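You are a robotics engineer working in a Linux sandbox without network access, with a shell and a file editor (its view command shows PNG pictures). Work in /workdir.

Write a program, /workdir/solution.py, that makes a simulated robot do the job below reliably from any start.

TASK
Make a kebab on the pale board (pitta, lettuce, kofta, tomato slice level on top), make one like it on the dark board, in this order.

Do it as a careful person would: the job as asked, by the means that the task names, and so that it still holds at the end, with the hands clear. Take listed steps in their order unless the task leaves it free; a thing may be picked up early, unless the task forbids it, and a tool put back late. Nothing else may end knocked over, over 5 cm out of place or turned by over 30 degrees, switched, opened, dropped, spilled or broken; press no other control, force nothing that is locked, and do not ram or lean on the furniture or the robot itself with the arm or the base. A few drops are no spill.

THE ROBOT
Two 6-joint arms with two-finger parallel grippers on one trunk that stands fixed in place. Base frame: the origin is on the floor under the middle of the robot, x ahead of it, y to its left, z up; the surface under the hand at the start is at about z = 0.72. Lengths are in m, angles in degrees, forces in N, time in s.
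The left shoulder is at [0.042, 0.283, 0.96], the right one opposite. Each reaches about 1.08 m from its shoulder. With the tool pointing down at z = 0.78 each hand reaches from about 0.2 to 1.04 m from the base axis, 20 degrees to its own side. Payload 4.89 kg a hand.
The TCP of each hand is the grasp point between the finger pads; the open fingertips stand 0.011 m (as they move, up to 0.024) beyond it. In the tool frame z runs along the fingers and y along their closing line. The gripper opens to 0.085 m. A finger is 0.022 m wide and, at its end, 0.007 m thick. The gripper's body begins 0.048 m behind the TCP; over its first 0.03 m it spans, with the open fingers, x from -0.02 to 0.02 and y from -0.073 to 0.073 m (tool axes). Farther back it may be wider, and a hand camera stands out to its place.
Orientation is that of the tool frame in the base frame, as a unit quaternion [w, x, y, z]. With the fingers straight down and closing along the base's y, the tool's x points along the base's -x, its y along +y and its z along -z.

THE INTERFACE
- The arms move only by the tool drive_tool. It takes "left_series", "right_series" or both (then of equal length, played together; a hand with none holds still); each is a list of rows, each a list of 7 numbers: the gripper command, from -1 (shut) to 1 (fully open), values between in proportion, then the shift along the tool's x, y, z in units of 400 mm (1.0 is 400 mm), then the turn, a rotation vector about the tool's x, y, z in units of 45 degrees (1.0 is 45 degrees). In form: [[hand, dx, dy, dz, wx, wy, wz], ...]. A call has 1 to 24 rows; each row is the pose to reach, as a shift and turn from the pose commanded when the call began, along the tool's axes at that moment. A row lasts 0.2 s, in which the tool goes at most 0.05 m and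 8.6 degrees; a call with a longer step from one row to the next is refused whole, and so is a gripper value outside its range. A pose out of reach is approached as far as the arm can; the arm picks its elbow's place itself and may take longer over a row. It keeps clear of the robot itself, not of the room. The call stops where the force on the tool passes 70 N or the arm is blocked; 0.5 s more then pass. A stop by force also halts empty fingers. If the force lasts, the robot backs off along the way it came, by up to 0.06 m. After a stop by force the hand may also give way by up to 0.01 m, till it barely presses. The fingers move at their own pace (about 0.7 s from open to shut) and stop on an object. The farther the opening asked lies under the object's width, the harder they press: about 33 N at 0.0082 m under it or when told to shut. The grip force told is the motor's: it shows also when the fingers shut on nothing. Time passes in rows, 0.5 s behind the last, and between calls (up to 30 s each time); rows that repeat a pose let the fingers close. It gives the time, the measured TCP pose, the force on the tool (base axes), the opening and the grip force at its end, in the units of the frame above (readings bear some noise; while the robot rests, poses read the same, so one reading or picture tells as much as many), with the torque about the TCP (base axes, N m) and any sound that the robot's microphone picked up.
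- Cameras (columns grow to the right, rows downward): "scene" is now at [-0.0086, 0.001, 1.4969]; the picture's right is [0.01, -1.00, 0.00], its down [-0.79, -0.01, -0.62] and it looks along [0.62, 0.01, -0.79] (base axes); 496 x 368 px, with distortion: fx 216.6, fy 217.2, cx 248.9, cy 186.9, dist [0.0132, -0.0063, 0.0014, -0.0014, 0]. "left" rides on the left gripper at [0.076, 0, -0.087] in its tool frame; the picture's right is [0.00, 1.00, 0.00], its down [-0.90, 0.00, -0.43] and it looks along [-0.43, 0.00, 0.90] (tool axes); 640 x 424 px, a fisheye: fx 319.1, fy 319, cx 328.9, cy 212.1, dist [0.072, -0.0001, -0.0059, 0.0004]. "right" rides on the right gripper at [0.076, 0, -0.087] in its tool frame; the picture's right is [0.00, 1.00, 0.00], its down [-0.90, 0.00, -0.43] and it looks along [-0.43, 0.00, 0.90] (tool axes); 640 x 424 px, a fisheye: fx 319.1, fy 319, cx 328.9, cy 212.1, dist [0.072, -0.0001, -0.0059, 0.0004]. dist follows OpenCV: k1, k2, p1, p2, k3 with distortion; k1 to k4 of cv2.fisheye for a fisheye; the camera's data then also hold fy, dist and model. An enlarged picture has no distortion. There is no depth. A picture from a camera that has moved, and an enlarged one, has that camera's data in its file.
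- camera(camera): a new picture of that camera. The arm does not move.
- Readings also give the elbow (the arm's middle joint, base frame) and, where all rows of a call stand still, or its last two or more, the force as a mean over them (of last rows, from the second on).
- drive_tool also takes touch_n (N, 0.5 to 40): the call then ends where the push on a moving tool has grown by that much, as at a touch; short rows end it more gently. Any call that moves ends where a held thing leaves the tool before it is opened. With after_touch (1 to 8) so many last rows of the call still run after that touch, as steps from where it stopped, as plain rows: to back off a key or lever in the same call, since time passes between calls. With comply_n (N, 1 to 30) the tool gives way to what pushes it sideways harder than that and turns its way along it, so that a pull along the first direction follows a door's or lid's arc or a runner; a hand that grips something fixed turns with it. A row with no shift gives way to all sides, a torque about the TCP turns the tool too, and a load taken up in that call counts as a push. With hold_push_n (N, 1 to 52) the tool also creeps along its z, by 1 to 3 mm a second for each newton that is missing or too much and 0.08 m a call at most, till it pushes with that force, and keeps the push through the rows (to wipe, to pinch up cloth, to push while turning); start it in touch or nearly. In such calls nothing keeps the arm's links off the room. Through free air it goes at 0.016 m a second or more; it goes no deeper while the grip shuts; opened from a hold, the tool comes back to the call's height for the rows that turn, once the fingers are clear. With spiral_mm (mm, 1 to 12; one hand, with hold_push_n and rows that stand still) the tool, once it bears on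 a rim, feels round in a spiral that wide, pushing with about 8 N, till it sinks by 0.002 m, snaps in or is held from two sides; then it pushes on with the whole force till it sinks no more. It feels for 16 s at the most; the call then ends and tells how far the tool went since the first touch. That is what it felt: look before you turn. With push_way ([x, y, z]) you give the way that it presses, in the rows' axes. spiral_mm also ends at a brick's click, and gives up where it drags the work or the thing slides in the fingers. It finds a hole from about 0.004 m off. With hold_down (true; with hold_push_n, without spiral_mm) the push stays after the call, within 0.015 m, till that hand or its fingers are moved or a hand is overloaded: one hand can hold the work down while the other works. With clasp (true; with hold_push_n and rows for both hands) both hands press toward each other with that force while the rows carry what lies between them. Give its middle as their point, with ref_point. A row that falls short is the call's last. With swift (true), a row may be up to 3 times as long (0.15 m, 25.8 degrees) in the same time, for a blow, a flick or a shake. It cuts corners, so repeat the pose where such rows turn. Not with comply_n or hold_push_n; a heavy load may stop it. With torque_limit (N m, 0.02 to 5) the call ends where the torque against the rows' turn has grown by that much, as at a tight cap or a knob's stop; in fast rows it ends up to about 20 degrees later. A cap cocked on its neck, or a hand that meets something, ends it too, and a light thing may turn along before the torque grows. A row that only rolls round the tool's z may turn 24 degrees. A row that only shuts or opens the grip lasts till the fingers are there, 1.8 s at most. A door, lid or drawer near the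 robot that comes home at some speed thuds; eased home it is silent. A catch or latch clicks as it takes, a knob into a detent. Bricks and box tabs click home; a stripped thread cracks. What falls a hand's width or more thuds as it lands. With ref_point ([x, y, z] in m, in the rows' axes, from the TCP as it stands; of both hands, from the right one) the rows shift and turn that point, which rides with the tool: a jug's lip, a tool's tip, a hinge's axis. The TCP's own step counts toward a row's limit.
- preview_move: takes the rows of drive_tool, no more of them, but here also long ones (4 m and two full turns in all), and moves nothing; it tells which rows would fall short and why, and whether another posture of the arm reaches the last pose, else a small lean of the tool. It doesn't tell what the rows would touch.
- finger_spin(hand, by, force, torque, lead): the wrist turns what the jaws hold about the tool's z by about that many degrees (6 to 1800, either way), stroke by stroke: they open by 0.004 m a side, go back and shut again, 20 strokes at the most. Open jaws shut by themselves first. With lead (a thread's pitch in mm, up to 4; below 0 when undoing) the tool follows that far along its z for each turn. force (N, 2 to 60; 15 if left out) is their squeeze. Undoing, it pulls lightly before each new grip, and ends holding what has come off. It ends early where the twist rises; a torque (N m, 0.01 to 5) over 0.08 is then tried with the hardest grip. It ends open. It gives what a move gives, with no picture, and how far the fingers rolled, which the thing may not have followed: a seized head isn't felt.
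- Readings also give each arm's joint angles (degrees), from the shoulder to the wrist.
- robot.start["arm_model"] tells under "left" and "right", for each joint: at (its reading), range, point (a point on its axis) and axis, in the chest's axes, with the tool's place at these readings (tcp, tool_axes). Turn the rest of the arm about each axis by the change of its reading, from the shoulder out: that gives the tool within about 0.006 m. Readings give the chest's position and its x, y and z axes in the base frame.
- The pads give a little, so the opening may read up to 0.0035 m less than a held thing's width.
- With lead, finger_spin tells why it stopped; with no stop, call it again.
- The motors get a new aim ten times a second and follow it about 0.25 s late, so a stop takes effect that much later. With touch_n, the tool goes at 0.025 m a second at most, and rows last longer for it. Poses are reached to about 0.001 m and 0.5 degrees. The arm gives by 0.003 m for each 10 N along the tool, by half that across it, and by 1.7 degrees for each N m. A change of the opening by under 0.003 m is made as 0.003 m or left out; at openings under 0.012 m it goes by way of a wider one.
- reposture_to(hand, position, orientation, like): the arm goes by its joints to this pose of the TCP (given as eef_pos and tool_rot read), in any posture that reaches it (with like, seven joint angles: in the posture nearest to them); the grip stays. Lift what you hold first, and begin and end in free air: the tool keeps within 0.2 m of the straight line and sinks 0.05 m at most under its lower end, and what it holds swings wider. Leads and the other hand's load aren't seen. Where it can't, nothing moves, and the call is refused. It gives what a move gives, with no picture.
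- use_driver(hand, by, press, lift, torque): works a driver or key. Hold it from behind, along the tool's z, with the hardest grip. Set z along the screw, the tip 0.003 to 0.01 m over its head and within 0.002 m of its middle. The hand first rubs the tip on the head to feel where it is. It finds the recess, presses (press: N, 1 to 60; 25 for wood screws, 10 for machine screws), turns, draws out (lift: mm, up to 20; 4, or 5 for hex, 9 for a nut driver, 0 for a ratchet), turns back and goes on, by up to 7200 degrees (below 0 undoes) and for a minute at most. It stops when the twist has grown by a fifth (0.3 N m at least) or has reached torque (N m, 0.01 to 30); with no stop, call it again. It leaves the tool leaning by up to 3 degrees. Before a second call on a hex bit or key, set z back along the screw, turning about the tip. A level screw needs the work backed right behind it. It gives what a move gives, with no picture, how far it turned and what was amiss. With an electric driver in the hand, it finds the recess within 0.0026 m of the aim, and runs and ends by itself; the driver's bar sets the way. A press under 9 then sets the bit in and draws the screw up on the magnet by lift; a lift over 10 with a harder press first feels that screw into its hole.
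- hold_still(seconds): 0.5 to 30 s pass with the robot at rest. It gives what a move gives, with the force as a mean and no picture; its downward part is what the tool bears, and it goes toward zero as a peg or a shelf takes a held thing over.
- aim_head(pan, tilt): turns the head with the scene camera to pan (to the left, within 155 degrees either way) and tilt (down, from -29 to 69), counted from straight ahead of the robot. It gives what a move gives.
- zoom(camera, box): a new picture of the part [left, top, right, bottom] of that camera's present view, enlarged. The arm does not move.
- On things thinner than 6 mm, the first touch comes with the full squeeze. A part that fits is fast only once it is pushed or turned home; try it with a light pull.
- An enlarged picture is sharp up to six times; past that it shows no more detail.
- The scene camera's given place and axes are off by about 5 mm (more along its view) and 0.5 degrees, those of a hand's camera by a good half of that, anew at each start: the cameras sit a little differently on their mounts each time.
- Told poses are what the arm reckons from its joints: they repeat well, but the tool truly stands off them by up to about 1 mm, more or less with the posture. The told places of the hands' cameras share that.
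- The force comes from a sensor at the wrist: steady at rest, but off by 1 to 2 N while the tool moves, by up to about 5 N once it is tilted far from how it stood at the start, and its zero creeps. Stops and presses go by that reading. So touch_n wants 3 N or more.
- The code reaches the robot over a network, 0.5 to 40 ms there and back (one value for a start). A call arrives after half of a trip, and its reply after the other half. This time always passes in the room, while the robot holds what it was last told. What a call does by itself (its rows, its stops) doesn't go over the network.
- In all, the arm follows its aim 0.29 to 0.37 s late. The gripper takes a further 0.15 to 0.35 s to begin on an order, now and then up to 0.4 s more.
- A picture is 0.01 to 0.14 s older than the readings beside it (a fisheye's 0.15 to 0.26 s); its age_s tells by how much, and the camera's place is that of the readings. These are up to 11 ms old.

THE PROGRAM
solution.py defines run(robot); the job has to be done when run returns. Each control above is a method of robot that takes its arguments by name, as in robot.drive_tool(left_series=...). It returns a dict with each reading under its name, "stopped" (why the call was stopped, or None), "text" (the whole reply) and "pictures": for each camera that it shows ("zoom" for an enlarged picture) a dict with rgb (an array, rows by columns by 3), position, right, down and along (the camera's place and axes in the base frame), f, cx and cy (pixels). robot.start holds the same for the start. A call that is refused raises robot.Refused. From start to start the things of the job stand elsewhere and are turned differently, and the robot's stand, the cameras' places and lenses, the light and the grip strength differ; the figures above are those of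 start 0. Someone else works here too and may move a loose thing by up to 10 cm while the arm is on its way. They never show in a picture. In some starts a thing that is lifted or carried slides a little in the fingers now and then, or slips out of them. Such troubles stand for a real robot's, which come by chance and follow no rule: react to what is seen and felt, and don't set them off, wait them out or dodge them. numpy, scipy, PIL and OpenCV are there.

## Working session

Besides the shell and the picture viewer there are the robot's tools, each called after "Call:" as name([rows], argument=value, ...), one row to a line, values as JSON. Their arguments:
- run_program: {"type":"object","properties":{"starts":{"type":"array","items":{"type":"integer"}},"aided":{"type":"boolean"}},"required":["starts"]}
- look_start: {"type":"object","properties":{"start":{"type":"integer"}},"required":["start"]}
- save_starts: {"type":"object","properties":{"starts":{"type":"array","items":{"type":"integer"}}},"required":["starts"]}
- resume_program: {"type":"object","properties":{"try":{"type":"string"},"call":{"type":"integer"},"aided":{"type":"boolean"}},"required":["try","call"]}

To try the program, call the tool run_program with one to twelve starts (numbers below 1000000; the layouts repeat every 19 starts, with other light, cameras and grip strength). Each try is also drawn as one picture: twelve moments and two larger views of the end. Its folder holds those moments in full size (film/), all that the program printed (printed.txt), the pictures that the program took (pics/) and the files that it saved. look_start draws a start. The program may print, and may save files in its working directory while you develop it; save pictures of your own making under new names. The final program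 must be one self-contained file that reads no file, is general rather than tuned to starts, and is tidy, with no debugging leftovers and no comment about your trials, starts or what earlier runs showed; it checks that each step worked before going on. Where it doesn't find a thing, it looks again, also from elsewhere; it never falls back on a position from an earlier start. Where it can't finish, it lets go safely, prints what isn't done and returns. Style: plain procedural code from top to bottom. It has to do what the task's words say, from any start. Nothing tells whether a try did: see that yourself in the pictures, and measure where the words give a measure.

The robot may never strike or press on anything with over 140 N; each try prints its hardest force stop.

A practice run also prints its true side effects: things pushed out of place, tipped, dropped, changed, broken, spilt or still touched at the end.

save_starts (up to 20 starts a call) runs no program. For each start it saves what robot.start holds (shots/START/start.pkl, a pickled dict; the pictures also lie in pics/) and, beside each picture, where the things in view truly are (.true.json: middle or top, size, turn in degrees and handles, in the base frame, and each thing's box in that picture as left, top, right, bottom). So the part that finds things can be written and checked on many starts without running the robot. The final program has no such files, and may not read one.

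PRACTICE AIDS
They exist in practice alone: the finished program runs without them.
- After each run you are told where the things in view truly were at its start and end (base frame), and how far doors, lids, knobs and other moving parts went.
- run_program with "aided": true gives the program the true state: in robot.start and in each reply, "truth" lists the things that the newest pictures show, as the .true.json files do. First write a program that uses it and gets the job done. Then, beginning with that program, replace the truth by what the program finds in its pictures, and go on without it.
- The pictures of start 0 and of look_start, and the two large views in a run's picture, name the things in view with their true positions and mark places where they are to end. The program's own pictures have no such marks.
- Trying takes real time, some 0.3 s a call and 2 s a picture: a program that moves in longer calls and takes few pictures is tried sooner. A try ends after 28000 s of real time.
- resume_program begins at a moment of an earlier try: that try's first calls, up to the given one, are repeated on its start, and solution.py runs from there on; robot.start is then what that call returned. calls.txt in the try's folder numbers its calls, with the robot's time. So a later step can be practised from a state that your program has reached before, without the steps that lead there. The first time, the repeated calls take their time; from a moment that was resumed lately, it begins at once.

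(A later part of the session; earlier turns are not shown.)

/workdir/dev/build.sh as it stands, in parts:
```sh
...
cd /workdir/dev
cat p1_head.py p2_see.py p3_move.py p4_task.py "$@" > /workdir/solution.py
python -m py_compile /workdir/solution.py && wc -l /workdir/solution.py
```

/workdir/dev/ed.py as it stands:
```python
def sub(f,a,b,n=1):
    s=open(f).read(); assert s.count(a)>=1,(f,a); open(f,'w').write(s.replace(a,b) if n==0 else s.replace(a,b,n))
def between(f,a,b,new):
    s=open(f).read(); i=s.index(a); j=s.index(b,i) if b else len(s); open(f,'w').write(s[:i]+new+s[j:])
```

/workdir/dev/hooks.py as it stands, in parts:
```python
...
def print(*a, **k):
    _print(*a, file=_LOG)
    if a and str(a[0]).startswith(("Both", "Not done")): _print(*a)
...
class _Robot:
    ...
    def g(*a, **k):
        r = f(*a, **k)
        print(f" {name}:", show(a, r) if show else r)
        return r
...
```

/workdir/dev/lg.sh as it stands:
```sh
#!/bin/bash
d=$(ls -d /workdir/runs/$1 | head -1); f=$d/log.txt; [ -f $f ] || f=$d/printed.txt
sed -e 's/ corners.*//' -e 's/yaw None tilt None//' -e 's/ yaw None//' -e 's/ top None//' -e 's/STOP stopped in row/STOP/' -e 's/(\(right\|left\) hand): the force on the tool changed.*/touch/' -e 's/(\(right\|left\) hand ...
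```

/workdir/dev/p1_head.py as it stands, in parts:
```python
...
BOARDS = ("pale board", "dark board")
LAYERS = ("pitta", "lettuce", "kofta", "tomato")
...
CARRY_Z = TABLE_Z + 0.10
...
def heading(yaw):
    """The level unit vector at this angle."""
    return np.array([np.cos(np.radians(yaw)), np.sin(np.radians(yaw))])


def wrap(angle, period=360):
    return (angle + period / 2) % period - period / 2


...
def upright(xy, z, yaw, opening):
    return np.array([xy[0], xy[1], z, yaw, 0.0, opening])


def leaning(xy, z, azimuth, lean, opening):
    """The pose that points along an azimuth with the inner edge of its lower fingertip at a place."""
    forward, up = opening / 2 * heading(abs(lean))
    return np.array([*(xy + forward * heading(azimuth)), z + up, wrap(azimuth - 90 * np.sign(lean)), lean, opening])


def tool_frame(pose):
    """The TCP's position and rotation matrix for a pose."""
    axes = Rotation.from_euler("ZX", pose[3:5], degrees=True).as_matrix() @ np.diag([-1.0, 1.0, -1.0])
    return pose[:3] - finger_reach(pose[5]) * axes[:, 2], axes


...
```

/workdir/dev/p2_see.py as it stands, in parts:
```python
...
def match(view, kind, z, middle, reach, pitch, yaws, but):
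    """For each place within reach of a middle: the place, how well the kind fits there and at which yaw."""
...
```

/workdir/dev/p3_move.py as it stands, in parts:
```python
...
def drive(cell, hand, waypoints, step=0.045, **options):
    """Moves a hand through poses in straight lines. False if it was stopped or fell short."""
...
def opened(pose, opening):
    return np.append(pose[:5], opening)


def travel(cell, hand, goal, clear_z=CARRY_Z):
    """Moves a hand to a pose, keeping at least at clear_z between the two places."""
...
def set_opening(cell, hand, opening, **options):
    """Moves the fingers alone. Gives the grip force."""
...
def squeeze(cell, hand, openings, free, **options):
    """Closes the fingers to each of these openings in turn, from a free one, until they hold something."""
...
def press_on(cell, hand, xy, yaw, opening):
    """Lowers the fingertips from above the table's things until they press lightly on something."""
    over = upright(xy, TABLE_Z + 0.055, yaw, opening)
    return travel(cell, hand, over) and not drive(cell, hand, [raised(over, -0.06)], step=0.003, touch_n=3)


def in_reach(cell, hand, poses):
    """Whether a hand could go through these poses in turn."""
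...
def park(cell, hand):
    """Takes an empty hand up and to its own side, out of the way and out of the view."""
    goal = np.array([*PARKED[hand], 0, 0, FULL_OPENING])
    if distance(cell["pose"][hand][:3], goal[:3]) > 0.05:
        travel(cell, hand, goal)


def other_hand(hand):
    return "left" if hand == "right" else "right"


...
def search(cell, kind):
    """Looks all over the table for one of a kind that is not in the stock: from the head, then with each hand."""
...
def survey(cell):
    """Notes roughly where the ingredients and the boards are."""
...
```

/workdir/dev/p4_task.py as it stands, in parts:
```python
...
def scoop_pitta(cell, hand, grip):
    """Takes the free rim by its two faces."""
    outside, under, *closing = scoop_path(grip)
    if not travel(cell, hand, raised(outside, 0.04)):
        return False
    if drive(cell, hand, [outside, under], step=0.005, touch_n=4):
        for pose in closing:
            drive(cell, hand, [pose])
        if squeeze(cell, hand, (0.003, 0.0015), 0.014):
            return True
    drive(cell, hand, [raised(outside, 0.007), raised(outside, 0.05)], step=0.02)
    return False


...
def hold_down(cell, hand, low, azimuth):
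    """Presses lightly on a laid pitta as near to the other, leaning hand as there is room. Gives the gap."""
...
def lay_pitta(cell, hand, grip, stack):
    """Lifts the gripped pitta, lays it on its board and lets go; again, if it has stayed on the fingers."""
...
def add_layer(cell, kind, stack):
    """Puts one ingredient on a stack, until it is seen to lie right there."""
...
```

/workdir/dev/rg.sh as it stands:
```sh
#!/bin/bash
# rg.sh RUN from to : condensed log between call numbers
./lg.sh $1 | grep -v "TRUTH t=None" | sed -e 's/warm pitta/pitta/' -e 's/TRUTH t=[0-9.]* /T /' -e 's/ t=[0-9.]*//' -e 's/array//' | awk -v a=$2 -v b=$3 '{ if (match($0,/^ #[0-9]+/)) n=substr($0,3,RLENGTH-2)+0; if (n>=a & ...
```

View /tmp/a.png

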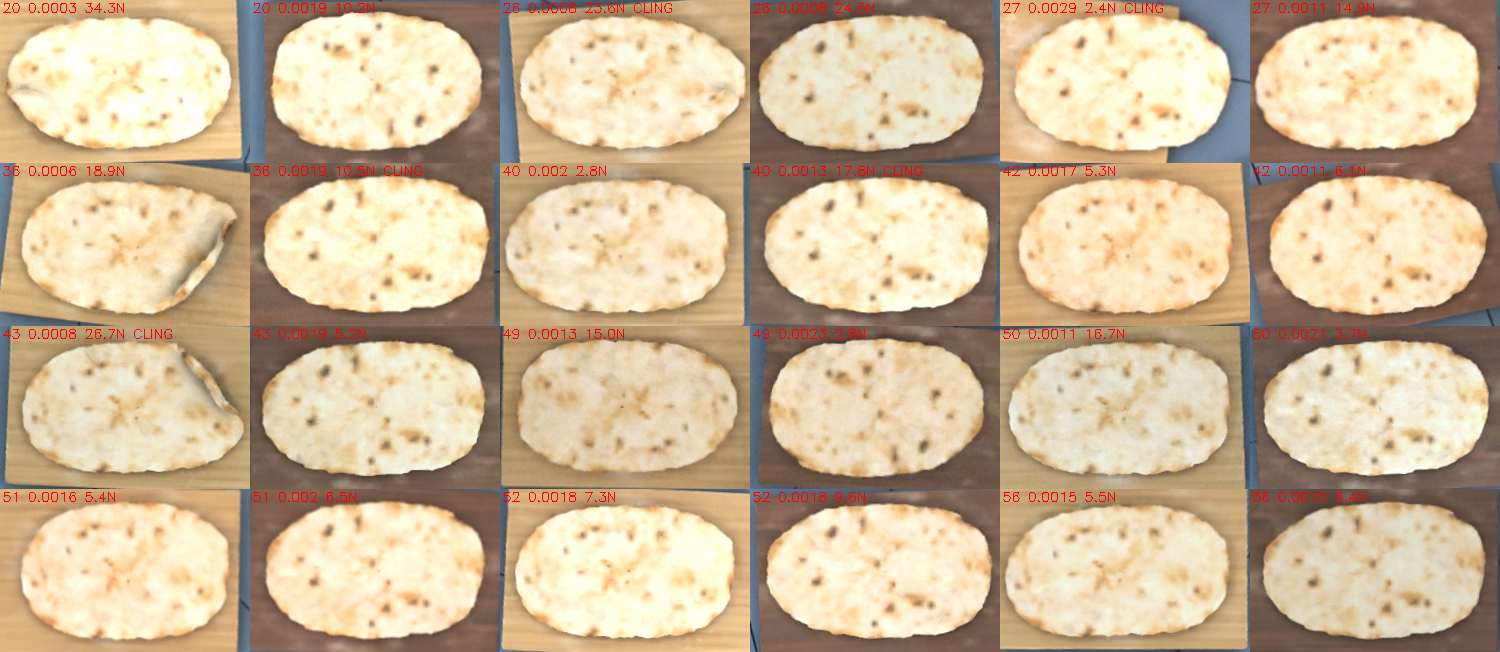

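```bash
cd /workdir/dev; cat > gq.py <<'EOF'
import re,glob,sys
for d in sorted(glob.glob('/workdir/runs/'+sys.argv[1])):
    L=open(d+'/log.txt').read().split('\n'); o=[]
    for i,l in enumerate(L):
        if l.startswith(' scoop_pitta'):
            G=[re.search(r'rows (\d+).* w ([\d.]+) gf ([\d.]+)',m) for m in L[max(0,i-12):i]]; G=[g for g in G if g][-4:]
            while float(G[0][2])>0.01 and len(G)>1: G=G[1:]
            H=[re.search(r'rows (\d+).* w ([\d.]+) gf ([\d.]+)',m) for m in L[i:i+12]]; H=[g for g in H if g][:3]
            o.append(' '.join(f'{float(g[2])*1000:.1f}/{g[3]}' for g in G)+' > '+' '.join(f'{float(g[2])*1000:.1f}/{g[3]}' for g in H))
    print(d[14:],' || '.join(o))
EOF
python gq.py '053_*'
```

```text
053_start20 0.3/34.3 > 0.3/34.7 0.3/34.8 || 1.9/10.2 > 1.3/9.8 1.3/10.0 1.3/9.4
053_start26 0.8/23.6 > 0.8/24.3 0.5/23.7 0.5/24.1 || 0.8/24.5 > 0.8/24.5 0.8/24.9 0.8/24.7
053_start27 2.9/2.4 > 2.0/1.7 2.0/2.0 2.0/2.2 || 2.4/1.9 14.1/0.0 1.1/14.9 > 0.9/14.4 0.9/14.6
053_start36 0.6/18.9 > 0.6/18.8 0.6/18.2 || 1.9/10.5 > 1.3/9.8 1.3/10.1 1.3/9.6
053_start40 2.0/2.8 > 1.5/2.7 1.5/2.7 1.5/2.9 || 1.3/17.8 > 0.8/17.7 0.8/17.3 0.8/17.1
053_start42 1.7/5.3 > 1.7/4.4 1.7/4.5 || 45.9/0.0 > 84.8/0.0 85.1/0.0 || 45.9/0.0 > 84.8/0.1 85.1/0.1 || 1.1/6.1 > 1.1/5.6 1.1/6.3 1.1/5.9
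053_start43 0.8/26.7 > 0.8/26.5 0.8/26.4 0.8/26.4 || 1.9/5.2 > 1.6/5.1 1.6/4.8 1.6/5.4
053_start49 2.3/1.7 14.0/0.1 1.3/15.0 > 0.7/14.9 0.7/15.3 || 2.3/2.8 > 2.0/1.5 2.0/1.9
053_start50 1.1/16.7 > 0.8/16.7 0.8/16.8 0.8/16.3 || 2.1/3.7 > 1.5/3.5 1.5/3.5 1.5/3.1
053_start51 1.6/5.4 > 1.3/5.4 1.3/5.9 1.3/5.3 || 2.0/6.5 > 1.6/5.9 1.6/5.3 1.6/5.1
053_start52 1.8/7.3 > 1.0/7.5 1.0/6.6 || 1.8/9.6 > 1.0/9.1 1.0/9.2
053_start56 1.5/5.5 > 1.1/6.2 1.1/6.5 1.1/5.8 || 1.5/6.4 > 1.1/6.1 1.1/6.1 1.1/6.4
```

```bash
cd /workdir/dev; python - <<'EOF'
from ed import *
sub('p4_task.py','if squeeze(cell, hand, (0.003, 0.0015), 0.014):','if squeeze(cell, hand, (0.0052, 0.0045, 0.0038, 0.003, 0.0015), 0.014):')
EOF
cat > e36.py <<'EOF'
LAYERS_ALL = LAYERS
def make_kebabs(cell):
    survey(cell)
    for board in BOARDS:
        if not add_layer(cell, "pitta", cell["stacks"][board]): return board
EOF
./build.sh hooks.py e36.py; sed -i 's/L\[max(0,i-12):i\]\]; G=\[g for g in G if g\]\[-4:\]/L[max(0,i-16):i]]; G=[g for g in G if g][-10:]; G=[g for g in G if float(g[2])<0.01] or G[-1:]/' gq.py
```

```text
1133 /workdir/solution.py
```

Call:
run_program(starts=[20,26,36,43,40,50,49,52], aided=true)

```text
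start 20: the program ran to its end; ended at 160 s after 89 calls; force stops 0; side effects: none; picture: runs/063_start20/film.png
truly, at the start (base frame, m): warm pitta middle [0.484, 0.404, 0.751]; warm pitta middle [0.777, 0.371, 0.751]; cos lettuce leaf middle [0.535, -0.346, 0.732], turned -105.0 degrees; cos lettuce leaf middle [0.631, -0.371, 0.732], turned -105.0 degrees; lamb kofta middle [0.386, -0.31, 0.734]; lamb kofta middle [0.455, -0.33, 0.733]; tomato slice middle [0.723, 0.197, 0.729]; tomato slice middle [0.736, 0.122, 0.729]; pale board middle [0.435, 0.21, 0.729], turned -25.0 degrees; dark board middle [0.461, -0.011, 0.729], turned 178.0 degrees; slatted trivet middle [0.484, 0.403, 0.734], turned -55.0 degrees; white fillings tray middle [0.513, -0.341, 0.726], turned -105.0 degrees; slatted trivet middle [0.777, 0.372, 0.734], turned -80.0 degrees; white tomato dish middle [0.729, 0.159, 0.724], turned -80.0 degrees
truly, at the end (base frame, m): warm pitta middle [0.436, 0.212, 0.741]; warm pitta middle [0.459, -0.015, 0.741]; cos lettuce leaf middle [0.535, -0.346, 0.732], turned -105.0 degrees; cos lettuce leaf middle [0.631, -0.371, 0.732], turned -105.0 degrees; lamb kofta middle [0.386, -0.31, 0.734]; lamb kofta middle [0.455, -0.33, 0.733]; tomato slice middle [0.723, 0.197, 0.729]; tomato slice middle [0.736, 0.122, 0.729]; pale board middle [0.435, 0.21, 0.729], turned -25.0 degrees; dark board middle [0.461, -0.011, 0.729], turned 178.0 degrees; slatted trivet middle [0.484, 0.403, 0.734], turned -55.0 degrees; white fillings tray middle [0.513, -0.341, 0.726], turned -105.0 degrees
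Both kebabs are made.

start 26: the program ran to its end; ended at 147 s after 87 calls; force stops 0; side effects: none; picture: runs/063_start26/film.png
truly, at the start (base frame, m): warm pitta middle [0.573, 0.475, 0.751]; warm pitta middle [0.762, 0.42, 0.751]; cos lettuce leaf middle [0.714, -0.296, 0.732], turned -92.0 degrees; cos lettuce leaf middle [0.813, -0.299, 0.732], turned -92.0 degrees; lamb kofta middle [0.56, -0.294, 0.734]; lamb kofta middle [0.632, -0.299, 0.733]; tomato slice middle [0.779, 0.096, 0.729]; tomato slice middle [0.792, 0.021, 0.729]; pale board middle [0.475, 0.214, 0.729], turned -125.0 degrees; dark board middle [0.517, -0.028, 0.729], turned 169.0 degrees; white fillings tray middle [0.691, -0.297, 0.726], turned -92.0 degrees; slatted trivet middle [0.573, 0.474, 0.734], turned -90.0 degrees; white tomato dish middle [0.786, 0.059, 0.724], turned -80.0 degrees; slatted trivet middle [0.762, 0.421, 0.734], turned -61.0 degrees
truly, at the end (base frame, m): warm pitta middle [0.474, 0.204, 0.741]; warm pitta middle [0.513, -0.03, 0.741]; cos lettuce leaf middle [0.714, -0.296, 0.732], turned -92.0 degrees; cos lettuce leaf middle [0.813, -0.299, 0.732], turned -92.0 degrees; lamb kofta middle [0.56, -0.294, 0.734]; lamb kofta middle [0.632, -0.299, 0.733]; tomato slice middle [0.779, 0.096, 0.729]; tomato slice middle [0.792, 0.021, 0.729]; pale board middle [0.475, 0.214, 0.729], turned -125.0 degrees; dark board middle [0.517, -0.028, 0.729], turned 169.0 degrees; slatted trivet middle [0.573, 0.474, 0.734], turned -90.0 degrees; slatted trivet middle [0.762, 0.421, 0.734], turned -61.0 degrees
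Both kebabs are made.

start 36: the program ran to its end; ended at 160 s after 94 calls; force stops 0; side effects: none; picture: runs/063_start36/film.png
truly, at the start (base frame, m): warm pitta middle [0.568, 0.327, 0.751]; warm pitta middle [0.81, 0.268, 0.751]; cos lettuce leaf middle [0.717, -0.449, 0.732], turned -97.0 degrees; cos lettuce leaf middle [0.815, -0.461, 0.732], turned -97.0 degrees; lamb kofta middle [0.564, -0.433, 0.734]; lamb kofta middle [0.635, -0.444, 0.733]; tomato slice middle [0.831, -0.029, 0.729]; tomato slice middle [0.875, -0.092, 0.729]; pale board middle [0.599, 0.062, 0.729], turned 8.0 degrees; dark board middle [0.559, -0.156, 0.729], turned 84.0 degrees; white fillings tray middle [0.694, -0.447, 0.726], turned -97.0 degrees; slatted trivet middle [0.568, 0.326, 0.734], turned -103.0 degrees; slatted trivet middle [0.81, 0.268, 0.734], turned -124.0 degrees
truly, at the end (base frame, m): warm pitta middle [0.604, 0.065, 0.741]; warm pitta middle [0.56, -0.139, 0.741]; cos lettuce leaf middle [0.717, -0.449, 0.732], turned -97.0 degrees; cos lettuce leaf middle [0.815, -0.461, 0.732], turned -97.0 degrees; lamb kofta middle [0.564, -0.433, 0.734]; lamb kofta middle [0.635, -0.444, 0.733]; tomato slice middle [0.831, -0.029, 0.729]; tomato slice middle [0.875, -0.092, 0.729]; pale board middle [0.599, 0.062, 0.729], turned 8.0 degrees; dark board middle [0.559, -0.156, 0.729], turned 84.0 degrees; slatted trivet middle [0.568, 0.326, 0.734], turned -103.0 degrees; white fillings tray middle [0.694, -0.447, 0.726], turned -97.0 degrees
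Both kebabs are made.

start 43: the program ran to its end; ended at 189 s after 102 calls; force stops 0; side effects: none; picture: runs/063_start43/film.png
truly, at the start (base frame, m): warm pitta middle [0.676, 0.364, 0.751]; warm pitta middle [0.861, 0.327, 0.751]; cos lettuce leaf middle [0.702, -0.382, 0.732], turned -89.0 degrees; cos lettuce leaf middle [0.801, -0.381, 0.732], turned -89.0 degrees; lamb kofta middle [0.549, -0.386, 0.734]; lamb kofta middle [0.62, -0.388, 0.733]; tomato slice middle [0.913, 0.127, 0.729]; tomato slice middle [0.872, 0.062, 0.729]; pale board middle [0.635, 0.163, 0.729], turned 2.0 degrees; dark board middle [0.605, -0.088, 0.729], turned -40.0 degrees; white fillings tray middle [0.679, -0.384, 0.726], turned -89.0 degrees; slatted trivet middle [0.676, 0.364, 0.734], turned -97.0 degrees
truly, at the end (base frame, m): warm pitta middle [0.635, 0.165, 0.741]; warm pitta middle [0.604, -0.087, 0.741]; cos lettuce leaf middle [0.702, -0.382, 0.732], turned -89.0 degrees; cos lettuce leaf middle [0.801, -0.381, 0.732], turned -89.0 degrees; lamb kofta middle [0.549, -0.386, 0.734]; lamb kofta middle [0.62, -0.388, 0.733]; tomato slice middle [0.913, 0.127, 0.729]; tomato slice middle [0.872, 0.062, 0.729]; pale board middle [0.635, 0.163, 0.729], turned 2.0 degrees; dark board middle [0.605, -0.088, 0.729], turned -40.0 degrees; white fillings tray middle [0.679, -0.384, 0.726], turned -89.0 degrees; slatted trivet middle [0.676, 0.364, 0.734], turned -97.0 degrees
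Both kebabs are made.

start 40: the program ran to its end; ended at 169 s after 99 calls; force stops 0; side effects: none; picture: runs/063_start40/film.png
truly, at the start (base frame, m): warm pitta middle [0.536, 0.471, 0.751]; warm pitta middle [0.807, 0.341, 0.751]; cos lettuce leaf middle [0.621, -0.28, 0.732], turned -89.0 degrees; cos lettuce leaf middle [0.72, -0.278, 0.732], turned -89.0 degrees; lamb kofta middle [0.468, -0.286, 0.734]; lamb kofta middle [0.539, -0.287, 0.733]; tomato slice middle [0.878, 0.063, 0.729]; tomato slice middle [0.841, -0.003, 0.729]; pale board middle [0.487, 0.238, 0.729], turned 93.0 degrees; dark board middle [0.678, -0.035, 0.729], turned -88.0 degrees; white fillings tray middle [0.598, -0.282, 0.726], turned -89.0 degrees; slatted trivet middle [0.536, 0.47, 0.734], turned -70.0 degrees; slatted trivet middle [0.808, 0.341, 0.734], turned -123.0 degrees; white tomato dish middle [0.859, 0.03, 0.724], turned -120.0 degrees
truly, at the end (base frame, m): warm pitta middle [0.495, 0.246, 0.741]; warm pitta middle [0.675, -0.029, 0.741]; cos lettuce leaf middle [0.621, -0.28, 0.732], turned -89.0 degrees; cos lettuce leaf middle [0.72, -0.278, 0.732], turned -89.0 degrees; lamb kofta middle [0.468, -0.286, 0.734]; lamb kofta middle [0.539, -0.287, 0.733]; tomato slice middle [0.878, 0.063, 0.729]; tomato slice middle [0.841, -0.003, 0.729]; pale board middle [0.487, 0.238, 0.729], turned 93.0 degrees; dark board middle [0.678, -0.035, 0.729], turned -88.0 degrees; slatted trivet middle [0.535, 0.464, 0.734], turned -71.0 degrees; white fillings tray middle [0.598, -0.282, 0.726], turned -89.0 degrees
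Both kebabs are made.

start 50: the program ran to its end; ended at 172 s after 92 calls; force stops 0; side effects: none; picture: runs/063_start50/film.png
truly, at the start (base frame, m): warm pitta middle [0.572, 0.267, 0.751]; warm pitta middle [0.826, 0.259, 0.751]; cos lettuce leaf middle [0.708, -0.441, 0.732], turned -110.0 degrees; cos lettuce leaf middle [0.801, -0.475, 0.732], turned -110.0 degrees; lamb kofta middle [0.563, -0.39, 0.734]; lamb kofta middle [0.629, -0.418, 0.733]; tomato slice middle [0.846, -0.039, 0.729]; tomato slice middle [0.831, -0.113, 0.729]; pale board middle [0.572, 0.072, 0.729], turned -174.0 degrees; dark board middle [0.558, -0.138, 0.729], turned -83.0 degrees; white fillings tray middle [0.686, -0.434, 0.726], turned -110.0 degrees; slatted trivet middle [0.571, 0.266, 0.734], turned -110.0 degrees; slatted trivet middle [0.826, 0.26, 0.734], turned -58.0 degrees; white tomato dish middle [0.839, -0.076, 0.724], turned -102.0 degrees
truly, at the end (base frame, m): warm pitta middle [0.57, 0.074, 0.741]; warm pitta middle [0.554, -0.133, 0.741]; cos lettuce leaf middle [0.708, -0.441, 0.732], turned -110.0 degrees; cos lettuce leaf middle [0.801, -0.475, 0.732], turned -110.0 degrees; lamb kofta middle [0.563, -0.39, 0.734]; lamb kofta middle [0.629, -0.418, 0.733]; tomato slice middle [0.846, -0.039, 0.729]; tomato slice middle [0.831, -0.113, 0.729]; pale board middle [0.572, 0.072, 0.729], turned -174.0 degrees; dark board middle [0.558, -0.138, 0.729], turned -83.0 degrees; white fillings tray middle [0.686, -0.434, 0.726], turned -110.0 degrees; slatted trivet middle [0.571, 0.266, 0.734], turned -110.0 degrees
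Both kebabs are made.

start 49: the program ran to its end; ended at 160 s after 90 calls; force stops 0; side effects: none; picture: runs/063_start49/film.png
truly, at the start (base frame, m): warm pitta middle [0.551, 0.322, 0.751]; warm pitta middle [0.789, 0.342, 0.751]; cos lettuce leaf middle [0.555, -0.316, 0.732], turned -93.0 degrees; cos lettuce leaf middle [0.653, -0.322, 0.732], turned -93.0 degrees; lamb kofta middle [0.401, -0.311, 0.734]; lamb kofta middle [0.473, -0.318, 0.733]; tomato slice middle [0.721, 0.11, 0.729]; tomato slice middle [0.696, 0.038, 0.729]; pale board middle [0.322, 0.132, 0.729], turned -6.0 degrees; dark board middle [0.387, -0.064, 0.729], turned 6.0 degrees; slatted trivet middle [0.551, 0.322, 0.734], turned -91.0 degrees; slatted trivet middle [0.789, 0.343, 0.734], turned -71.0 degrees; white fillings tray middle [0.532, -0.317, 0.726], turned -93.0 degrees; white tomato dish middle [0.708, 0.074, 0.724], turned -109.0 degrees
truly, at the end (base frame, m): warm pitta middle [0.322, 0.133, 0.741]; warm pitta middle [0.39, -0.064, 0.741]; cos lettuce leaf middle [0.555, -0.316, 0.732], turned -93.0 degrees; cos lettuce leaf middle [0.653, -0.322, 0.732], turned -93.0 degrees; lamb kofta middle [0.401, -0.311, 0.734]; lamb kofta middle [0.473, -0.318, 0.733]; tomato slice middle [0.721, 0.11, 0.729]; tomato slice middle [0.696, 0.038, 0.729]; pale board middle [0.322, 0.132, 0.729], turned -6.0 degrees; dark board middle [0.387, -0.064, 0.729], turned 6.0 degrees; slatted trivet middle [0.551, 0.322, 0.734], turned -91.0 degrees; white fillings tray middle [0.532, -0.317, 0.726], turned -93.0 degrees
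Both kebabs are made.

start 52: the program ran to its end; ended at 143 s after 83 calls; force stops 0; side effects: none; picture: runs/063_start52/film.png
truly, at the start (base frame, m): warm pitta middle [0.64, 0.43, 0.751]; warm pitta middle [0.827, 0.376, 0.751]; cos lettuce leaf middle [0.717, -0.347, 0.732], turned -105.0 degrees; cos lettuce leaf middle [0.812, -0.373, 0.732], turned -105.0 degrees; lamb kofta middle [0.568, -0.311, 0.734]; lamb kofta middle [0.636, -0.332, 0.733]; tomato slice middle [0.792, 0.169, 0.729]; tomato slice middle [0.811, 0.096, 0.729]; pale board middle [0.584, 0.162, 0.729], turned 75.0 degrees; dark board middle [0.525, -0.071, 0.729], turned 11.0 degrees; white fillings tray middle [0.694, -0.343, 0.726], turned -105.0 degrees; slatted trivet middle [0.64, 0.429, 0.734], turned -92.0 degrees; slatted trivet middle [0.827, 0.377, 0.734], turned -93.0 degrees; white tomato dish middle [0.801, 0.133, 0.724], turned -76.0 degrees
truly, at the end (base frame, m): warm pitta middle [0.584, 0.164, 0.741]; warm pitta middle [0.532, -0.068, 0.741]; cos lettuce leaf middle [0.717, -0.347, 0.732], turned -105.0 degrees; cos lettuce leaf middle [0.812, -0.373, 0.732], turned -105.0 degrees; lamb kofta middle [0.568, -0.311, 0.734]; lamb kofta middle [0.636, -0.332, 0.733]; tomato slice middle [0.792, 0.169, 0.729]; tomato slice middle [0.811, 0.096, 0.729]; pale board middle [0.584, 0.162, 0.729], turned 75.0 degrees; dark board middle [0.525, -0.071, 0.729], turned 11.0 degrees; slatted trivet middle [0.64, 0.429, 0.734], turned -92.0 degrees; white fillings tray middle [0.694, -0.343, 0.726], turned -105.0 degrees
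Both kebabs are made.
```

```bash
cd /workdir/dev; python gq.py '063_*'; python sm.py '063_*'; python pp.py '063_*'
```

```text
063_start20 2.9/0.8 2.6/3.7 > 1.6/2.8 1.6/3.3 || 3.2/1.4 2.6/3.6 > 1.9/3.2 1.9/2.7 1.9/3.2
063_start26 3.5/1.2 2.5/2.0 0.5/24.2 > 0.8/24.2 0.8/24.0 0.8/24.4 || 4.0/1.2 3.2/2.6 > 2.5/1.5 2.5/1.2 2.5/1.2
063_start36 3.8/0.5 3.2/0.9 0.6/19.2 > 0.6/18.4 0.6/18.7 || 4.5/0.9 3.2/0.9 1.6/12.1 > 1.3/12.3 1.3/11.7 1.3/11.9
063_start40 4.1/0.1 2.4/0.5 2.4/0.7 1.3/3.6 > 1.3/3.6 1.3/4.4 1.3/4.1 || 4.3/0.8 3.6/2.0 3.6/1.9 2.4/5.2 > 1.5/4.6 1.5/4.7 1.5/4.1
063_start43 3.6/0.6 2.4/2.5 > 1.9/1.8 1.9/1.8 1.9/1.1 || 3.6/1.0 2.9/2.5 > 4.0/0.1 85.2/0.0 85.2/0.1 || 3.2/0.9 2.4/1.8 2.4/1.8 1.6/7.4 > 1.2/7.3 1.2/7.1 1.2/6.7
063_start49 4.3/0.1 3.6/1.1 3.6/0.4 2.0/3.5 > 1.6/2.7 1.6/2.7 || 1.3/12.1 > 1.3/12.3 1.3/12.3 1.3/11.8
063_start50 4.4/0.5 3.2/1.3 3.2/0.6 2.1/3.8 > 1.5/3.9 1.5/3.6 1.5/3.5 || 4.0/0.9 3.2/0.9 3.2/1.2 2.1/4.3 > 1.5/3.5 1.5/4.0 1.5/3.2
063_start52 2.8/0.9 2.1/3.2 > 1.8/2.4 1.8/2.5 1.8/2.4 || 0.7/22.8 > 0.7/22.7 0.7/22.8
063_start20 3.7N | 3.6N | t=159.9
063_start26 24.2N | 2.6N | t=147.3
063_start36 19.2N | 12.1N | t=159.5
063_start40 3.6N | 5.2N | t=168.6
063_start43 2.5N | 2.5N LOST#58 liftfail#58 7.4N | t=189.3
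063_start49 3.5N | 12.1N | t=159.6
063_start50 3.8N | 4.3N | t=171.5
063_start52 3.2N | 22.8N | t=142.7
```

View /tmp/a.png

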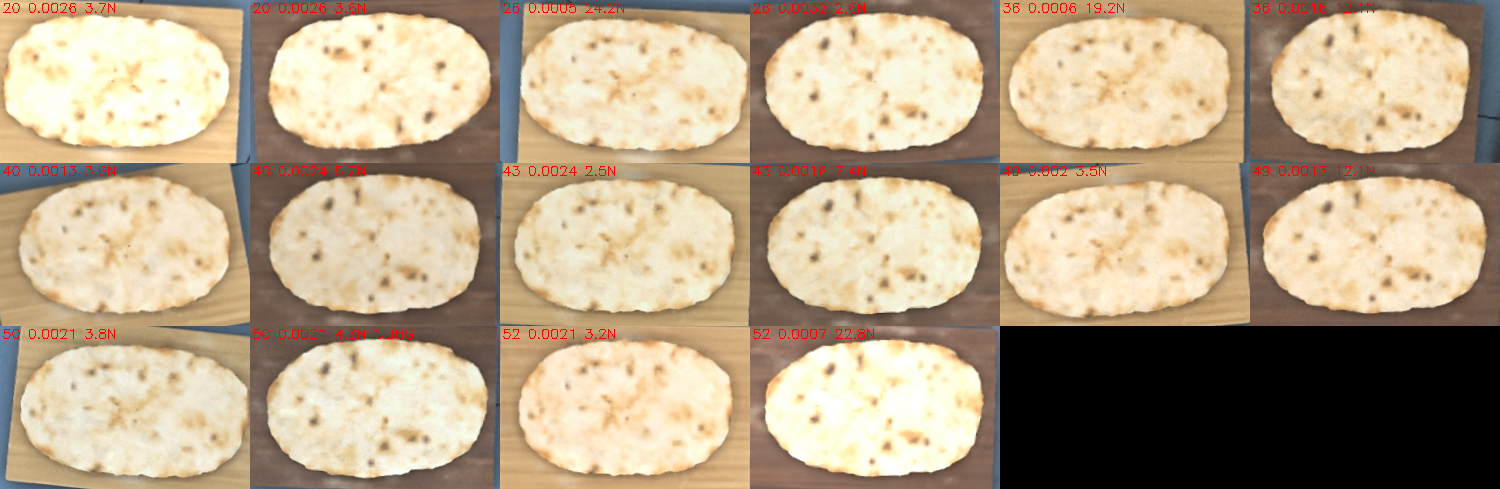

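```bash
cd /workdir/dev; ./rg.sh 063_start43 52 66 30 | cut -c1-200; grep -l "held thing left" ../runs/0[2-5]*/log.txt | while read f; do grep -H -A1 "held thing left" $f | grep -v "^--" | cut -c9-130 | head -2; done | grep "rows" | awk '{print $1,$2,$4}' | tr '\n' ';'
```

```text
 #52 l x15 p [0.83, 0.3986, 0.7635] w 0.0464 gf 0.1 
 #53 l x1 p [0.8271, 0.4048, 0.766] w 0.0283 gf 0.0 
 #54 l x1 p [0.8251, 0.4089, 0.764] w 0.0144 gf 0.0 
 #55 l x1 p [0.8251, 0.4089, 0.7641] w 0.0036 gf 1.0 
 #56 l x1 p [0.8251, 0.409, 0.764] w 0.0139 gf 0.0 
 #57 l x1 p [0.8251, 0.4089, 0.7641] w 0.0029 gf 2.5 
 #58 l x13 p [0.8707, 0.3071, 0.9697] w 0.004 gf 0.1 STOP 13 LOST
 T pitta [0.865, 0.317, 0.751] top 0.755
 lift_pitta: False
 #59 l x3 p [0.8986, 0.3181, 0.8993] w 0.0852 gf 0.0 
 spot: pitta [0.8645 0.3159] yaw 114 z 0.7480 fit 0.68 | err [-0.5 -1.1] tz 0.75
 #61 l x4 p [0.8447, 0.4336, 0.8313] w 0.0852 gf 0.1 
 measure_rim: ((0.0895), (0.749))
 find_overhang: {rim: ([0.828 , 0.3977]), z: (0.749), azimuth: (294.0), slant: 0, radius: (0.0895), depth: 0.018, turn: (90.0), lean: (-60.0), opening: 0.003}
 #64 l x9 p [0.8217, 0.4135, 0.8044] w 0.0464 gf 0.2 
 #65 l x14 p [0.8313, 0.3903, 0.7639] w 0.0464 gf 0.1 
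 #66 l x1 p [0.829, 0.3963, 0.7661] w 0.0283 gf 0.1 
020_start10/log.txt: #146 r;020_start13/log.txt: #116 l;020_start15/log.txt: #104 l;020_start16/log.txt: #48 r;020_start5/log.txt: #122 r;020_start6/log.txt: #68 r;020_start7/log.txt: #119 r;020_start7/log.txt- #120 r;020_start9/log.txt: #103 l;020_start9/log.txt- #104 l;035_start19/log.txt: #201 l;035_start20/log.txt: #111 l;035_start25/log.txt: #88 l;035_start32/log.txt: #15 l;035_start34/log.txt: #110 r;035_start35/log.txt: #129 r;035_start36/log.txt: #291 l;041_start19/log.txt: #20 l;042_start34/log.txt: #117 r;042_start34/log.txt- #118 r;053_start20/log.txt: #65 r;053_start43/log.txt: #278 r;
```

```bash
cd /workdir/dev; python - <<'EOF'
from ed import *
between('p4_task.py','def hold_down(','def lay_pitta(','''def hold_down(cell, hand, low, azimuth):
    """Presses lightly on a laid pitta as near to the other, leaning hand as there is room. Gives the gap, or 0."""
    for turn, room in ((180, 0.125), (90, 0.15), (-90, 0.15)):
        gap, yaw = room - 0.0017 * abs(low[4]), wrap(azimuth + turn)
        xy = low[:2] + gap * heading(azimuth)
        beside = upright(xy + 0.04 * heading(azimuth), CARRY_Z, yaw, 0.02)
        if abs(yaw) < 120 and in_reach(cell, hand, [beside, upright(xy, low[2], yaw, 0.02)]):
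            if travel(cell, hand, beside) and press_on(cell, hand, xy, yaw, 0.02):
                set_opening(cell, hand, 0.02, hold_push_n=4, hold_down=True)
                return gap
    return 0


def leave_pitta(cell, hand, grip, azimuth):
    """Opens the fingers and draws them out of the laid pitta, while the other hand holds it down.

    The soft dough may cling to a pad, so the fingers shut and open again a few times on the way.
    """
    low, gap = cell["pose"][hand], 0
    if grip["lean"]:
        gap = hold_down(cell, other_hand(hand), low, azimuth)
        drive(cell, hand, [leaning(low[:2], low[2], azimuth, low[4], 0.022)])
    else:
        drive(cell, hand, [opened(low, opening) for opening in np.linspace(0.02, 0.08, 5)])
    low = cell["pose"][hand]
    for pull in max(0.9 * gap, 0.05) + np.linspace(0, min(2 * gap, 0.1), 5):
        drive(cell, hand, [low - (*(pull * tool_frame(low)[1][:, 2]), 0, 0, 0)], step=0.01)
        set_opening(cell, hand, 0)
        set_opening(cell, hand, low[5])
    park(cell, other_hand(hand))
    drive(cell, hand, [cell["pose"][hand] * (1, 1, 1, 1, 0, 1)])


''')
EOF
grep -n "def lay_pitta" p4_task.py; cat ed.py
python - <<'EOF'
import re,glob,numpy as np
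for d in sorted(glob.glob('/workdir/runs/0[2-6]*')):
    try: L=open(d+'/log.txt').read().split('\n')
    except: continue
    if not any(l.startswith(' survey') for l in L): continue
    seen={}; n=0; hands={}
    for l in L:
        m=re.match(r'\s+#(\d+) t=\S+ ([lr]) rows \d+ p \[(.*?)\]',l)
        if m: n=m[1]; hands.setdefault('p',[]).append(np.array(eval(m[3])))
        t=re.match(r'\s+TRUTH t=\S+ (.*?) \[(.*?)\]',l)
        if t:
            p=np.array(eval(t[2])); k=t[1]; old=seen.setdefault(k,[])
            if len(old)>=(1 if 'board' in k or 'white' in k else 2):
                o=min(old,key=lambda o:np.linalg.norm(o-p)); dd=np.linalg.norm((o-p)[:2])
                near=min([np.linalg.norm(h-o) for h in hands.get('p',[])] or [9])
                if dd>0.02 and (near>0.11 or 'board' in k or 'white' in k or 'trivet' in k) and abs(p[2]-o[2])<0.01: print(d[14:],n,k,o,p,round(near,3))
            old.append(p)
EOF
```

```text
174:def lay_pitta(cell, hand, grip, stack):
def sub(f,a,b,n=1):
    s=open(f).read(); assert s.count(a)>=1,(f,a); open(f,'w').write(s.replace(a,b) if n==0 else s.replace(a,b,n))
def between(f,a,b,new):
    s=open(f).read(); i=s.index(a); j=s.index(b,i) if b else len(s); open(f,'w').write(s[:i]+new+s[j:])
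020_start10 17 warm pitta [0.603 0.178 0.86 ] [0.606 0.2   0.859] 0.12
020_start10 20 warm pitta [0.603 0.178 0.86 ] [0.648 0.105 0.863] 0.12
020_start10 92 warm pitta [ 0.61  -0.082  0.861] [ 0.684 -0.094  0.869] 0.119
020_start13 20 warm pitta [0.539 0.188 0.859] [0.471 0.127 0.864] 0.12
020_start13 92 warm pitta [ 0.566 -0.077  0.862] [ 0.558 -0.162  0.87 ] 0.119
020_start14 20 warm pitta [0.571 0.138 0.861] [0.556 0.061 0.865] 0.12
020_start15 20 warm pitta [0.56  0.078 0.857] [0.472 0.074 0.862] 0.122
020_start16 20 warm pitta [0.592 0.187 0.855] [0.588 0.077 0.856] 0.124
020_start16 126 warm pitta [ 0.546 -0.071  0.855] [ 0.546 -0.164  0.854] 0.122
020_start17 20 warm pitta [0.609 0.069 0.853] [0.509 0.051 0.855] 0.126
020_start17 92 warm pitta [ 0.569 -0.15   0.849] [ 0.549 -0.253  0.851] 0.127
020_start18 20 warm pitta [0.528 0.028 0.859] [ 0.616 -0.034  0.864] 0.12
020_start18 101 warm pitta [ 0.473 -0.227  0.856] [ 0.487 -0.211  0.856] 0.123
020_start18 104 warm pitta [ 0.473 -0.227  0.856] [ 0.406 -0.273  0.858] 0.123
020_start4 20 warm pitta [0.619 0.18  0.859] [0.712 0.171 0.864] 0.12
020_start4 118 warm pitta [ 0.466 -0.036  0.854] [ 0.393 -0.075  0.859] 0.124
020_start5 20 warm pitta [0.613 0.165 0.853] [0.54  0.161 0.855] 0.126
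020_start5 94 warm pitta [ 0.578 -0.085  0.851] [ 0.672 -0.155  0.853] 0.128
020_start6 20 warm pitta [0.545 0.189 0.857] [0.522 0.097 0.861] 0.122
020_start6 104 warm pitta [ 0.585 -0.066  0.851] [ 0.577 -0.154  0.853] 0.127
020_start7 20 warm pitta [0.473 0.2   0.858] [0.421 0.139 0.86 ] 0.121
020_start7 92 warm pitta [ 0.521 -0.027  0.856] [ 0.607 -0.046  0.856] 0.122
020_start9 20 warm pitta [ 0.385 -0.024  0.859] [ 0.402 -0.112  0.859] 0.12
035_start19 16 warm pitta [0.615 0.176 0.852] [0.613 0.247 0.851] 0.126
035_start19 89 warm pitta [ 0.493 -0.057  0.848] [ 0.552 -0.074  0.848] 0.129
035_start20 23 warm pitta [0.426 0.217 0.86 ] [0.36  0.249 0.86 ] 0.119
035_start21 20 warm pitta [0.466 0.242 0.855] [0.485 0.168 0.856] 0.124
035_start21 102 warm pitta [ 0.665 -0.037  0.849] [ 0.697 -0.106  0.847] 0.128
035_start22 20 warm pitta [0.493 0.041 0.849] [ 0.484 -0.04   0.848] 0.13
035_start22 71 warm pitta [ 0.484 -0.04   0.848] [ 0.52  -0.039  0.85 ] 0.131
035_start23 20 warm pitta [0.623 0.181 0.854] [0.703 0.174 0.856] 0.126
035_start24 20 warm pitta [0.631 0.16  0.854] [0.558 0.155 0.853] 0.125
035_start24 95 warm pitta [ 0.603 -0.085  0.849] [ 0.661 -0.134  0.85 ] 0.129
035_start25 20 warm pitta [0.548 0.174 0.847] [0.523 0.093 0.847] 0.132
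035_start25 109 warm pitta [ 0.598 -0.065  0.847] [0.597 0.005 0.846] 0.132
035_start31 20 warm pitta [0.556 0.067 0.852] [0.491 0.059 0.852] 0.127
035_start32 33 warm pitta [0.547 0.192 0.847] [0.582 0.25  0.848] 0.132
035_start32 106 warm pitta [ 0.566 -0.068  0.85 ] [ 0.563 -0.146  0.851] 0.129
035_start34 20 warm pitta [0.548 0.084 0.852] [0.482 0.074 0.852] 0.127
035_start34 93 warm pitta [ 0.611 -0.139  0.85 ] [ 0.618 -0.209  0.849] 0.117
035_start35 20 warm pitta [0.597 0.163 0.849] [0.589 0.086 0.85 ] 0.13
035_start35 95 warm pitta [ 0.564 -0.076  0.853] [ 0.559 -0.154  0.855] 0.126
035_start36 20 warm pitta [0.59  0.067 0.85 ] [0.52  0.054 0.85 ] 0.129
035_start36 128 warm pitta [ 0.543 -0.157  0.865] [ 0.554 -0.134  0.862] 0.114
035_start36 132 warm pitta [ 0.554 -0.134  0.862] [ 0.564 -0.082  0.863] 0.118
042_start19 20 warm pitta [0.605 0.165 0.854] [0.619 0.095 0.854] 0.126
042_start19 101 warm pitta [ 0.487 -0.047  0.855] [ 0.564 -0.069  0.855] 0.125
042_start20 23 warm pitta [0.428 0.216 0.858] [0.359 0.249 0.858] 0.121
042_start20 107 warm pitta [ 0.48  -0.012  0.857] [ 0.56  -0.02   0.857] 0.121
042_start22 20 warm pitta [0.487 0.031 0.853] [ 0.5   -0.049  0.852] 0.127
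042_start23 20 warm pitta [0.618 0.192 0.858] [0.692 0.176 0.859] 0.122
042_start23 215 warm pitta [ 0.479 -0.034  0.844] [ 0.417 -0.066  0.845] 0.133
042_start25 20 warm pitta [0.549 0.173 0.854] [0.527 0.107 0.854] 0.125
042_start25 93 warm pitta [ 0.586 -0.069  0.855] [ 0.576 -0.143  0.855] 0.124
042_start26 20 warm pitta [0.477 0.214 0.857] [0.431 0.158 0.858] 0.122
042_start27 20 warm pitta [0.56  0.086 0.85 ] [0.556 0.013 0.851] 0.129
042_start27 96 warm pitta [ 0.44  -0.149  0.855] [ 0.442 -0.169  0.855] 0.124
042_start27 99 warm pitta [ 0.442 -0.169  0.855] [ 0.454 -0.237  0.855] 0.124
042_start28 17 warm pitta [ 0.389 -0.046  0.86 ] [ 0.393 -0.016  0.859] 0.121
042_start28 20 warm pitta [ 0.389 -0.046  0.86 ] [ 0.395 -0.105  0.857] 0.121
042_start28 98 warm pitta [ 0.572 -0.22   0.857] [ 0.573 -0.187  0.856] 0.121
042_start28 101 warm pitta [ 0.572 -0.22   0.857] [ 0.571 -0.283  0.853] 0.121
042_start29 20 warm pitta [0.598 0.188 0.846] [0.64  0.136 0.846] 0.133
042_start29 93 warm pitta [ 0.597 -0.087  0.851] [ 0.663 -0.1    0.85 ] 0.129
042_start34 20 warm pitta [0.539 0.087 0.855] [0.481 0.079 0.856] 0.125
042_start34 93 warm pitta [ 0.615 -0.135  0.859] [ 0.619 -0.199  0.862] 0.119
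042_start35 20 warm pitta [0.595 0.167 0.856] [0.588 0.093 0.856] 0.123
042_start35 92 warm pitta [ 0.559 -0.085  0.856] [ 0.564 -0.059  0.854] 0.123
042_start35 95 warm pitta [ 0.559 -0.085  0.856] [ 0.559 -0.153  0.856] 0.123
042_start36 20 warm pitta [0.587 0.062 0.857] [0.52  0.051 0.857] 0.122
053_start20 23 warm pitta [0.426 0.214 0.854] [0.359 0.244 0.856] 0.125
053_start26 17 warm pitta [0.473 0.189 0.855] [0.487 0.204 0.853] 0.126
053_start26 20 warm pitta [0.473 0.189 0.855] [0.43  0.143 0.854] 0.126
053_start26 108 warm pitta [ 0.518 -0.037  0.855] [ 0.539 -0.021  0.856] 0.124
053_start26 111 warm pitta [ 0.539 -0.021  0.856] [ 0.59  -0.032  0.854] 0.124
053_start27 20 warm pitta [0.561 0.084 0.85 ] [0.561 0.004 0.849] 0.129
053_start27 122 warm pitta [ 0.448 -0.165  0.857] [ 0.464 -0.247  0.857] 0.122
053_start36 20 warm pitta [0.592 0.068 0.855] [0.523 0.054 0.856] 0.124
053_start36 116 warm pitta [ 0.545 -0.158  0.863] [ 0.552 -0.238  0.862] 0.116
053_start40 20 warm pitta [0.475 0.245 0.851] [0.487 0.161 0.85 ] 0.128
053_start40 117 warm pitta [ 0.659 -0.032  0.86 ] [ 0.68  -0.126  0.861] 0.119
053_start42 20 warm pitta [0.608 0.195 0.854] [0.703 0.18  0.853] 0.125
053_start42 471 warm pitta [ 0.47  -0.034  0.848] [ 0.413 -0.064  0.843] 0.136
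053_start43 20 warm pitta [0.63  0.155 0.856] [0.56  0.156 0.855] 0.123
053_start43 111 warm pitta [ 0.605 -0.089  0.853] [ 0.657 -0.138  0.855] 0.126
053_start49 25 warm pitta [0.315 0.125 0.854] [0.241 0.145 0.853] 0.125
053_start50 20 warm pitta [0.555 0.07  0.859] [0.489 0.069 0.858] 0.12
053_start50 108 warm pitta [ 0.549 -0.135  0.853] [ 0.574 -0.209  0.853] 0.116
053_start51 20 warm pitta [0.538 0.208 0.851] [0.479 0.135 0.851] 0.128
053_start51 109 warm pitta [ 0.569 -0.056  0.847] [ 0.562 -0.141  0.846] 0.13
053_start52 20 warm pitta [0.577 0.146 0.853] [0.562 0.079 0.854] 0.126
053_start52 111 warm pitta [ 0.516 -0.08   0.848] [ 0.442 -0.087  0.848] 0.131
053_start56 20 warm pitta [0.533 0.03  0.849] [ 0.591 -0.034  0.849] 0.13
053_start56 115 warm pitta [ 0.489 -0.217  0.848] [ 0.425 -0.258  0.851] 0.124
063_start20 25 warm pitta [0.432 0.214 0.85 ] [0.365 0.245 0.85 ] 0.129
063_start20 67 warm pitta [ 0.462 -0.014  0.852] [ 0.543 -0.018  0.853] 0.128
063_start26 24 warm pitta [0.479 0.199 0.85 ] [0.43  0.144 0.849] 0.129
063_start26 65 warm pitta [ 0.521 -0.033  0.846] [ 0.591 -0.047  0.846] 0.134
063_start36 24 warm pitta [0.594 0.066 0.856] [0.525 0.055 0.857] 0.123
063_start36 72 warm pitta [ 0.548 -0.154  0.854] [ 0.548 -0.239  0.853] 0.125
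063_start40 26 warm pitta [0.473 0.242 0.839] [0.451 0.162 0.839] 0.14
063_start40 77 warm pitta [ 0.661 -0.025  0.85 ] [ 0.679 -0.119  0.85 ] 0.129
063_start43 22 warm pitta [0.629 0.16  0.85 ] [0.558 0.155 0.849] 0.129
063_start43 80 warm pitta [ 0.601 -0.095  0.842] [ 0.667 -0.14   0.842] 0.137
063_start49 29 warm pitta [0.319 0.124 0.848] [0.241 0.14  0.848] 0.131
063_start49 68 warm pitta [ 0.379 -0.066  0.852] [ 0.301 -0.07   0.851] 0.127
063_start50 26 warm pitta [0.563 0.08  0.856] [0.499 0.071 0.854] 0.124
063_start50 70 warm pitta [ 0.542 -0.143  0.845] [ 0.565 -0.218  0.844] 0.134
063_start52 22 warm pitta [0.578 0.146 0.85 ] [0.558 0.076 0.85 ] 0.13
063_start52 58 warm pitta [ 0.51  -0.084  0.857] [ 0.528 -0.062  0.858] 0.123
063_start52 61 warm pitta [ 0.508 -0.088  0.858] [ 0.435 -0.085  0.856] 0.123
```

```bash
cd /workdir/dev; cat > mv.py <<'EOF'
import re,glob,sys,numpy as np
for d in sorted(glob.glob('/workdir/runs/'+sys.argv[1])):
    try: L=open(d+'/log.txt').read().split('\n')
    except: continue
    if not any(l.startswith(' survey') for l in L): continue
    seen={}; n=0; H=[]
    for l in L:
        m=re.match(r'\s+#(\d+) t=\S+ ([lr]) rows \d+ p \[(.*?)\]',l)
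        if m:
            n=m[1]; h=np.array(eval(m[3]))
            if h[2]<0.80: H.append(h)
        t=re.match(r'\s+TRUTH t=\S+ (.*?) \[(.*?)\]',l)
        if t:
            p=np.array(eval(t[2])); k=t[1]; old=seen.setdefault(k,[])
            if len(old)>=(1 if 'board' in k or 'white' in k else 2) and p[2]<0.78:
                o=min(old,key=lambda o:np.linalg.norm(o-p)); dd=np.linalg.norm((o-p)[:2])
                near=min([np.linalg.norm((h-p)[:2]) for h in H] or [9]); near0=min([np.linalg.norm((h-o)[:2]) for h in H] or [9])
                if dd>0.015 and (min(near,near0)>0.07 and 'pitta' not in k or min(near,near0)>0.12 or 'board' in k or 'white' in k or 'trivet' in k): print(d[14:],n,k,o,p,round(near,3))
            old.append(p)
EOF
python mv.py '0[2-6]*' | head -20
```

```text
053_start20 65 cos lettuce leaf [ 0.529 -0.343  0.732] [0.426 0.005 0.746] 0.19
```

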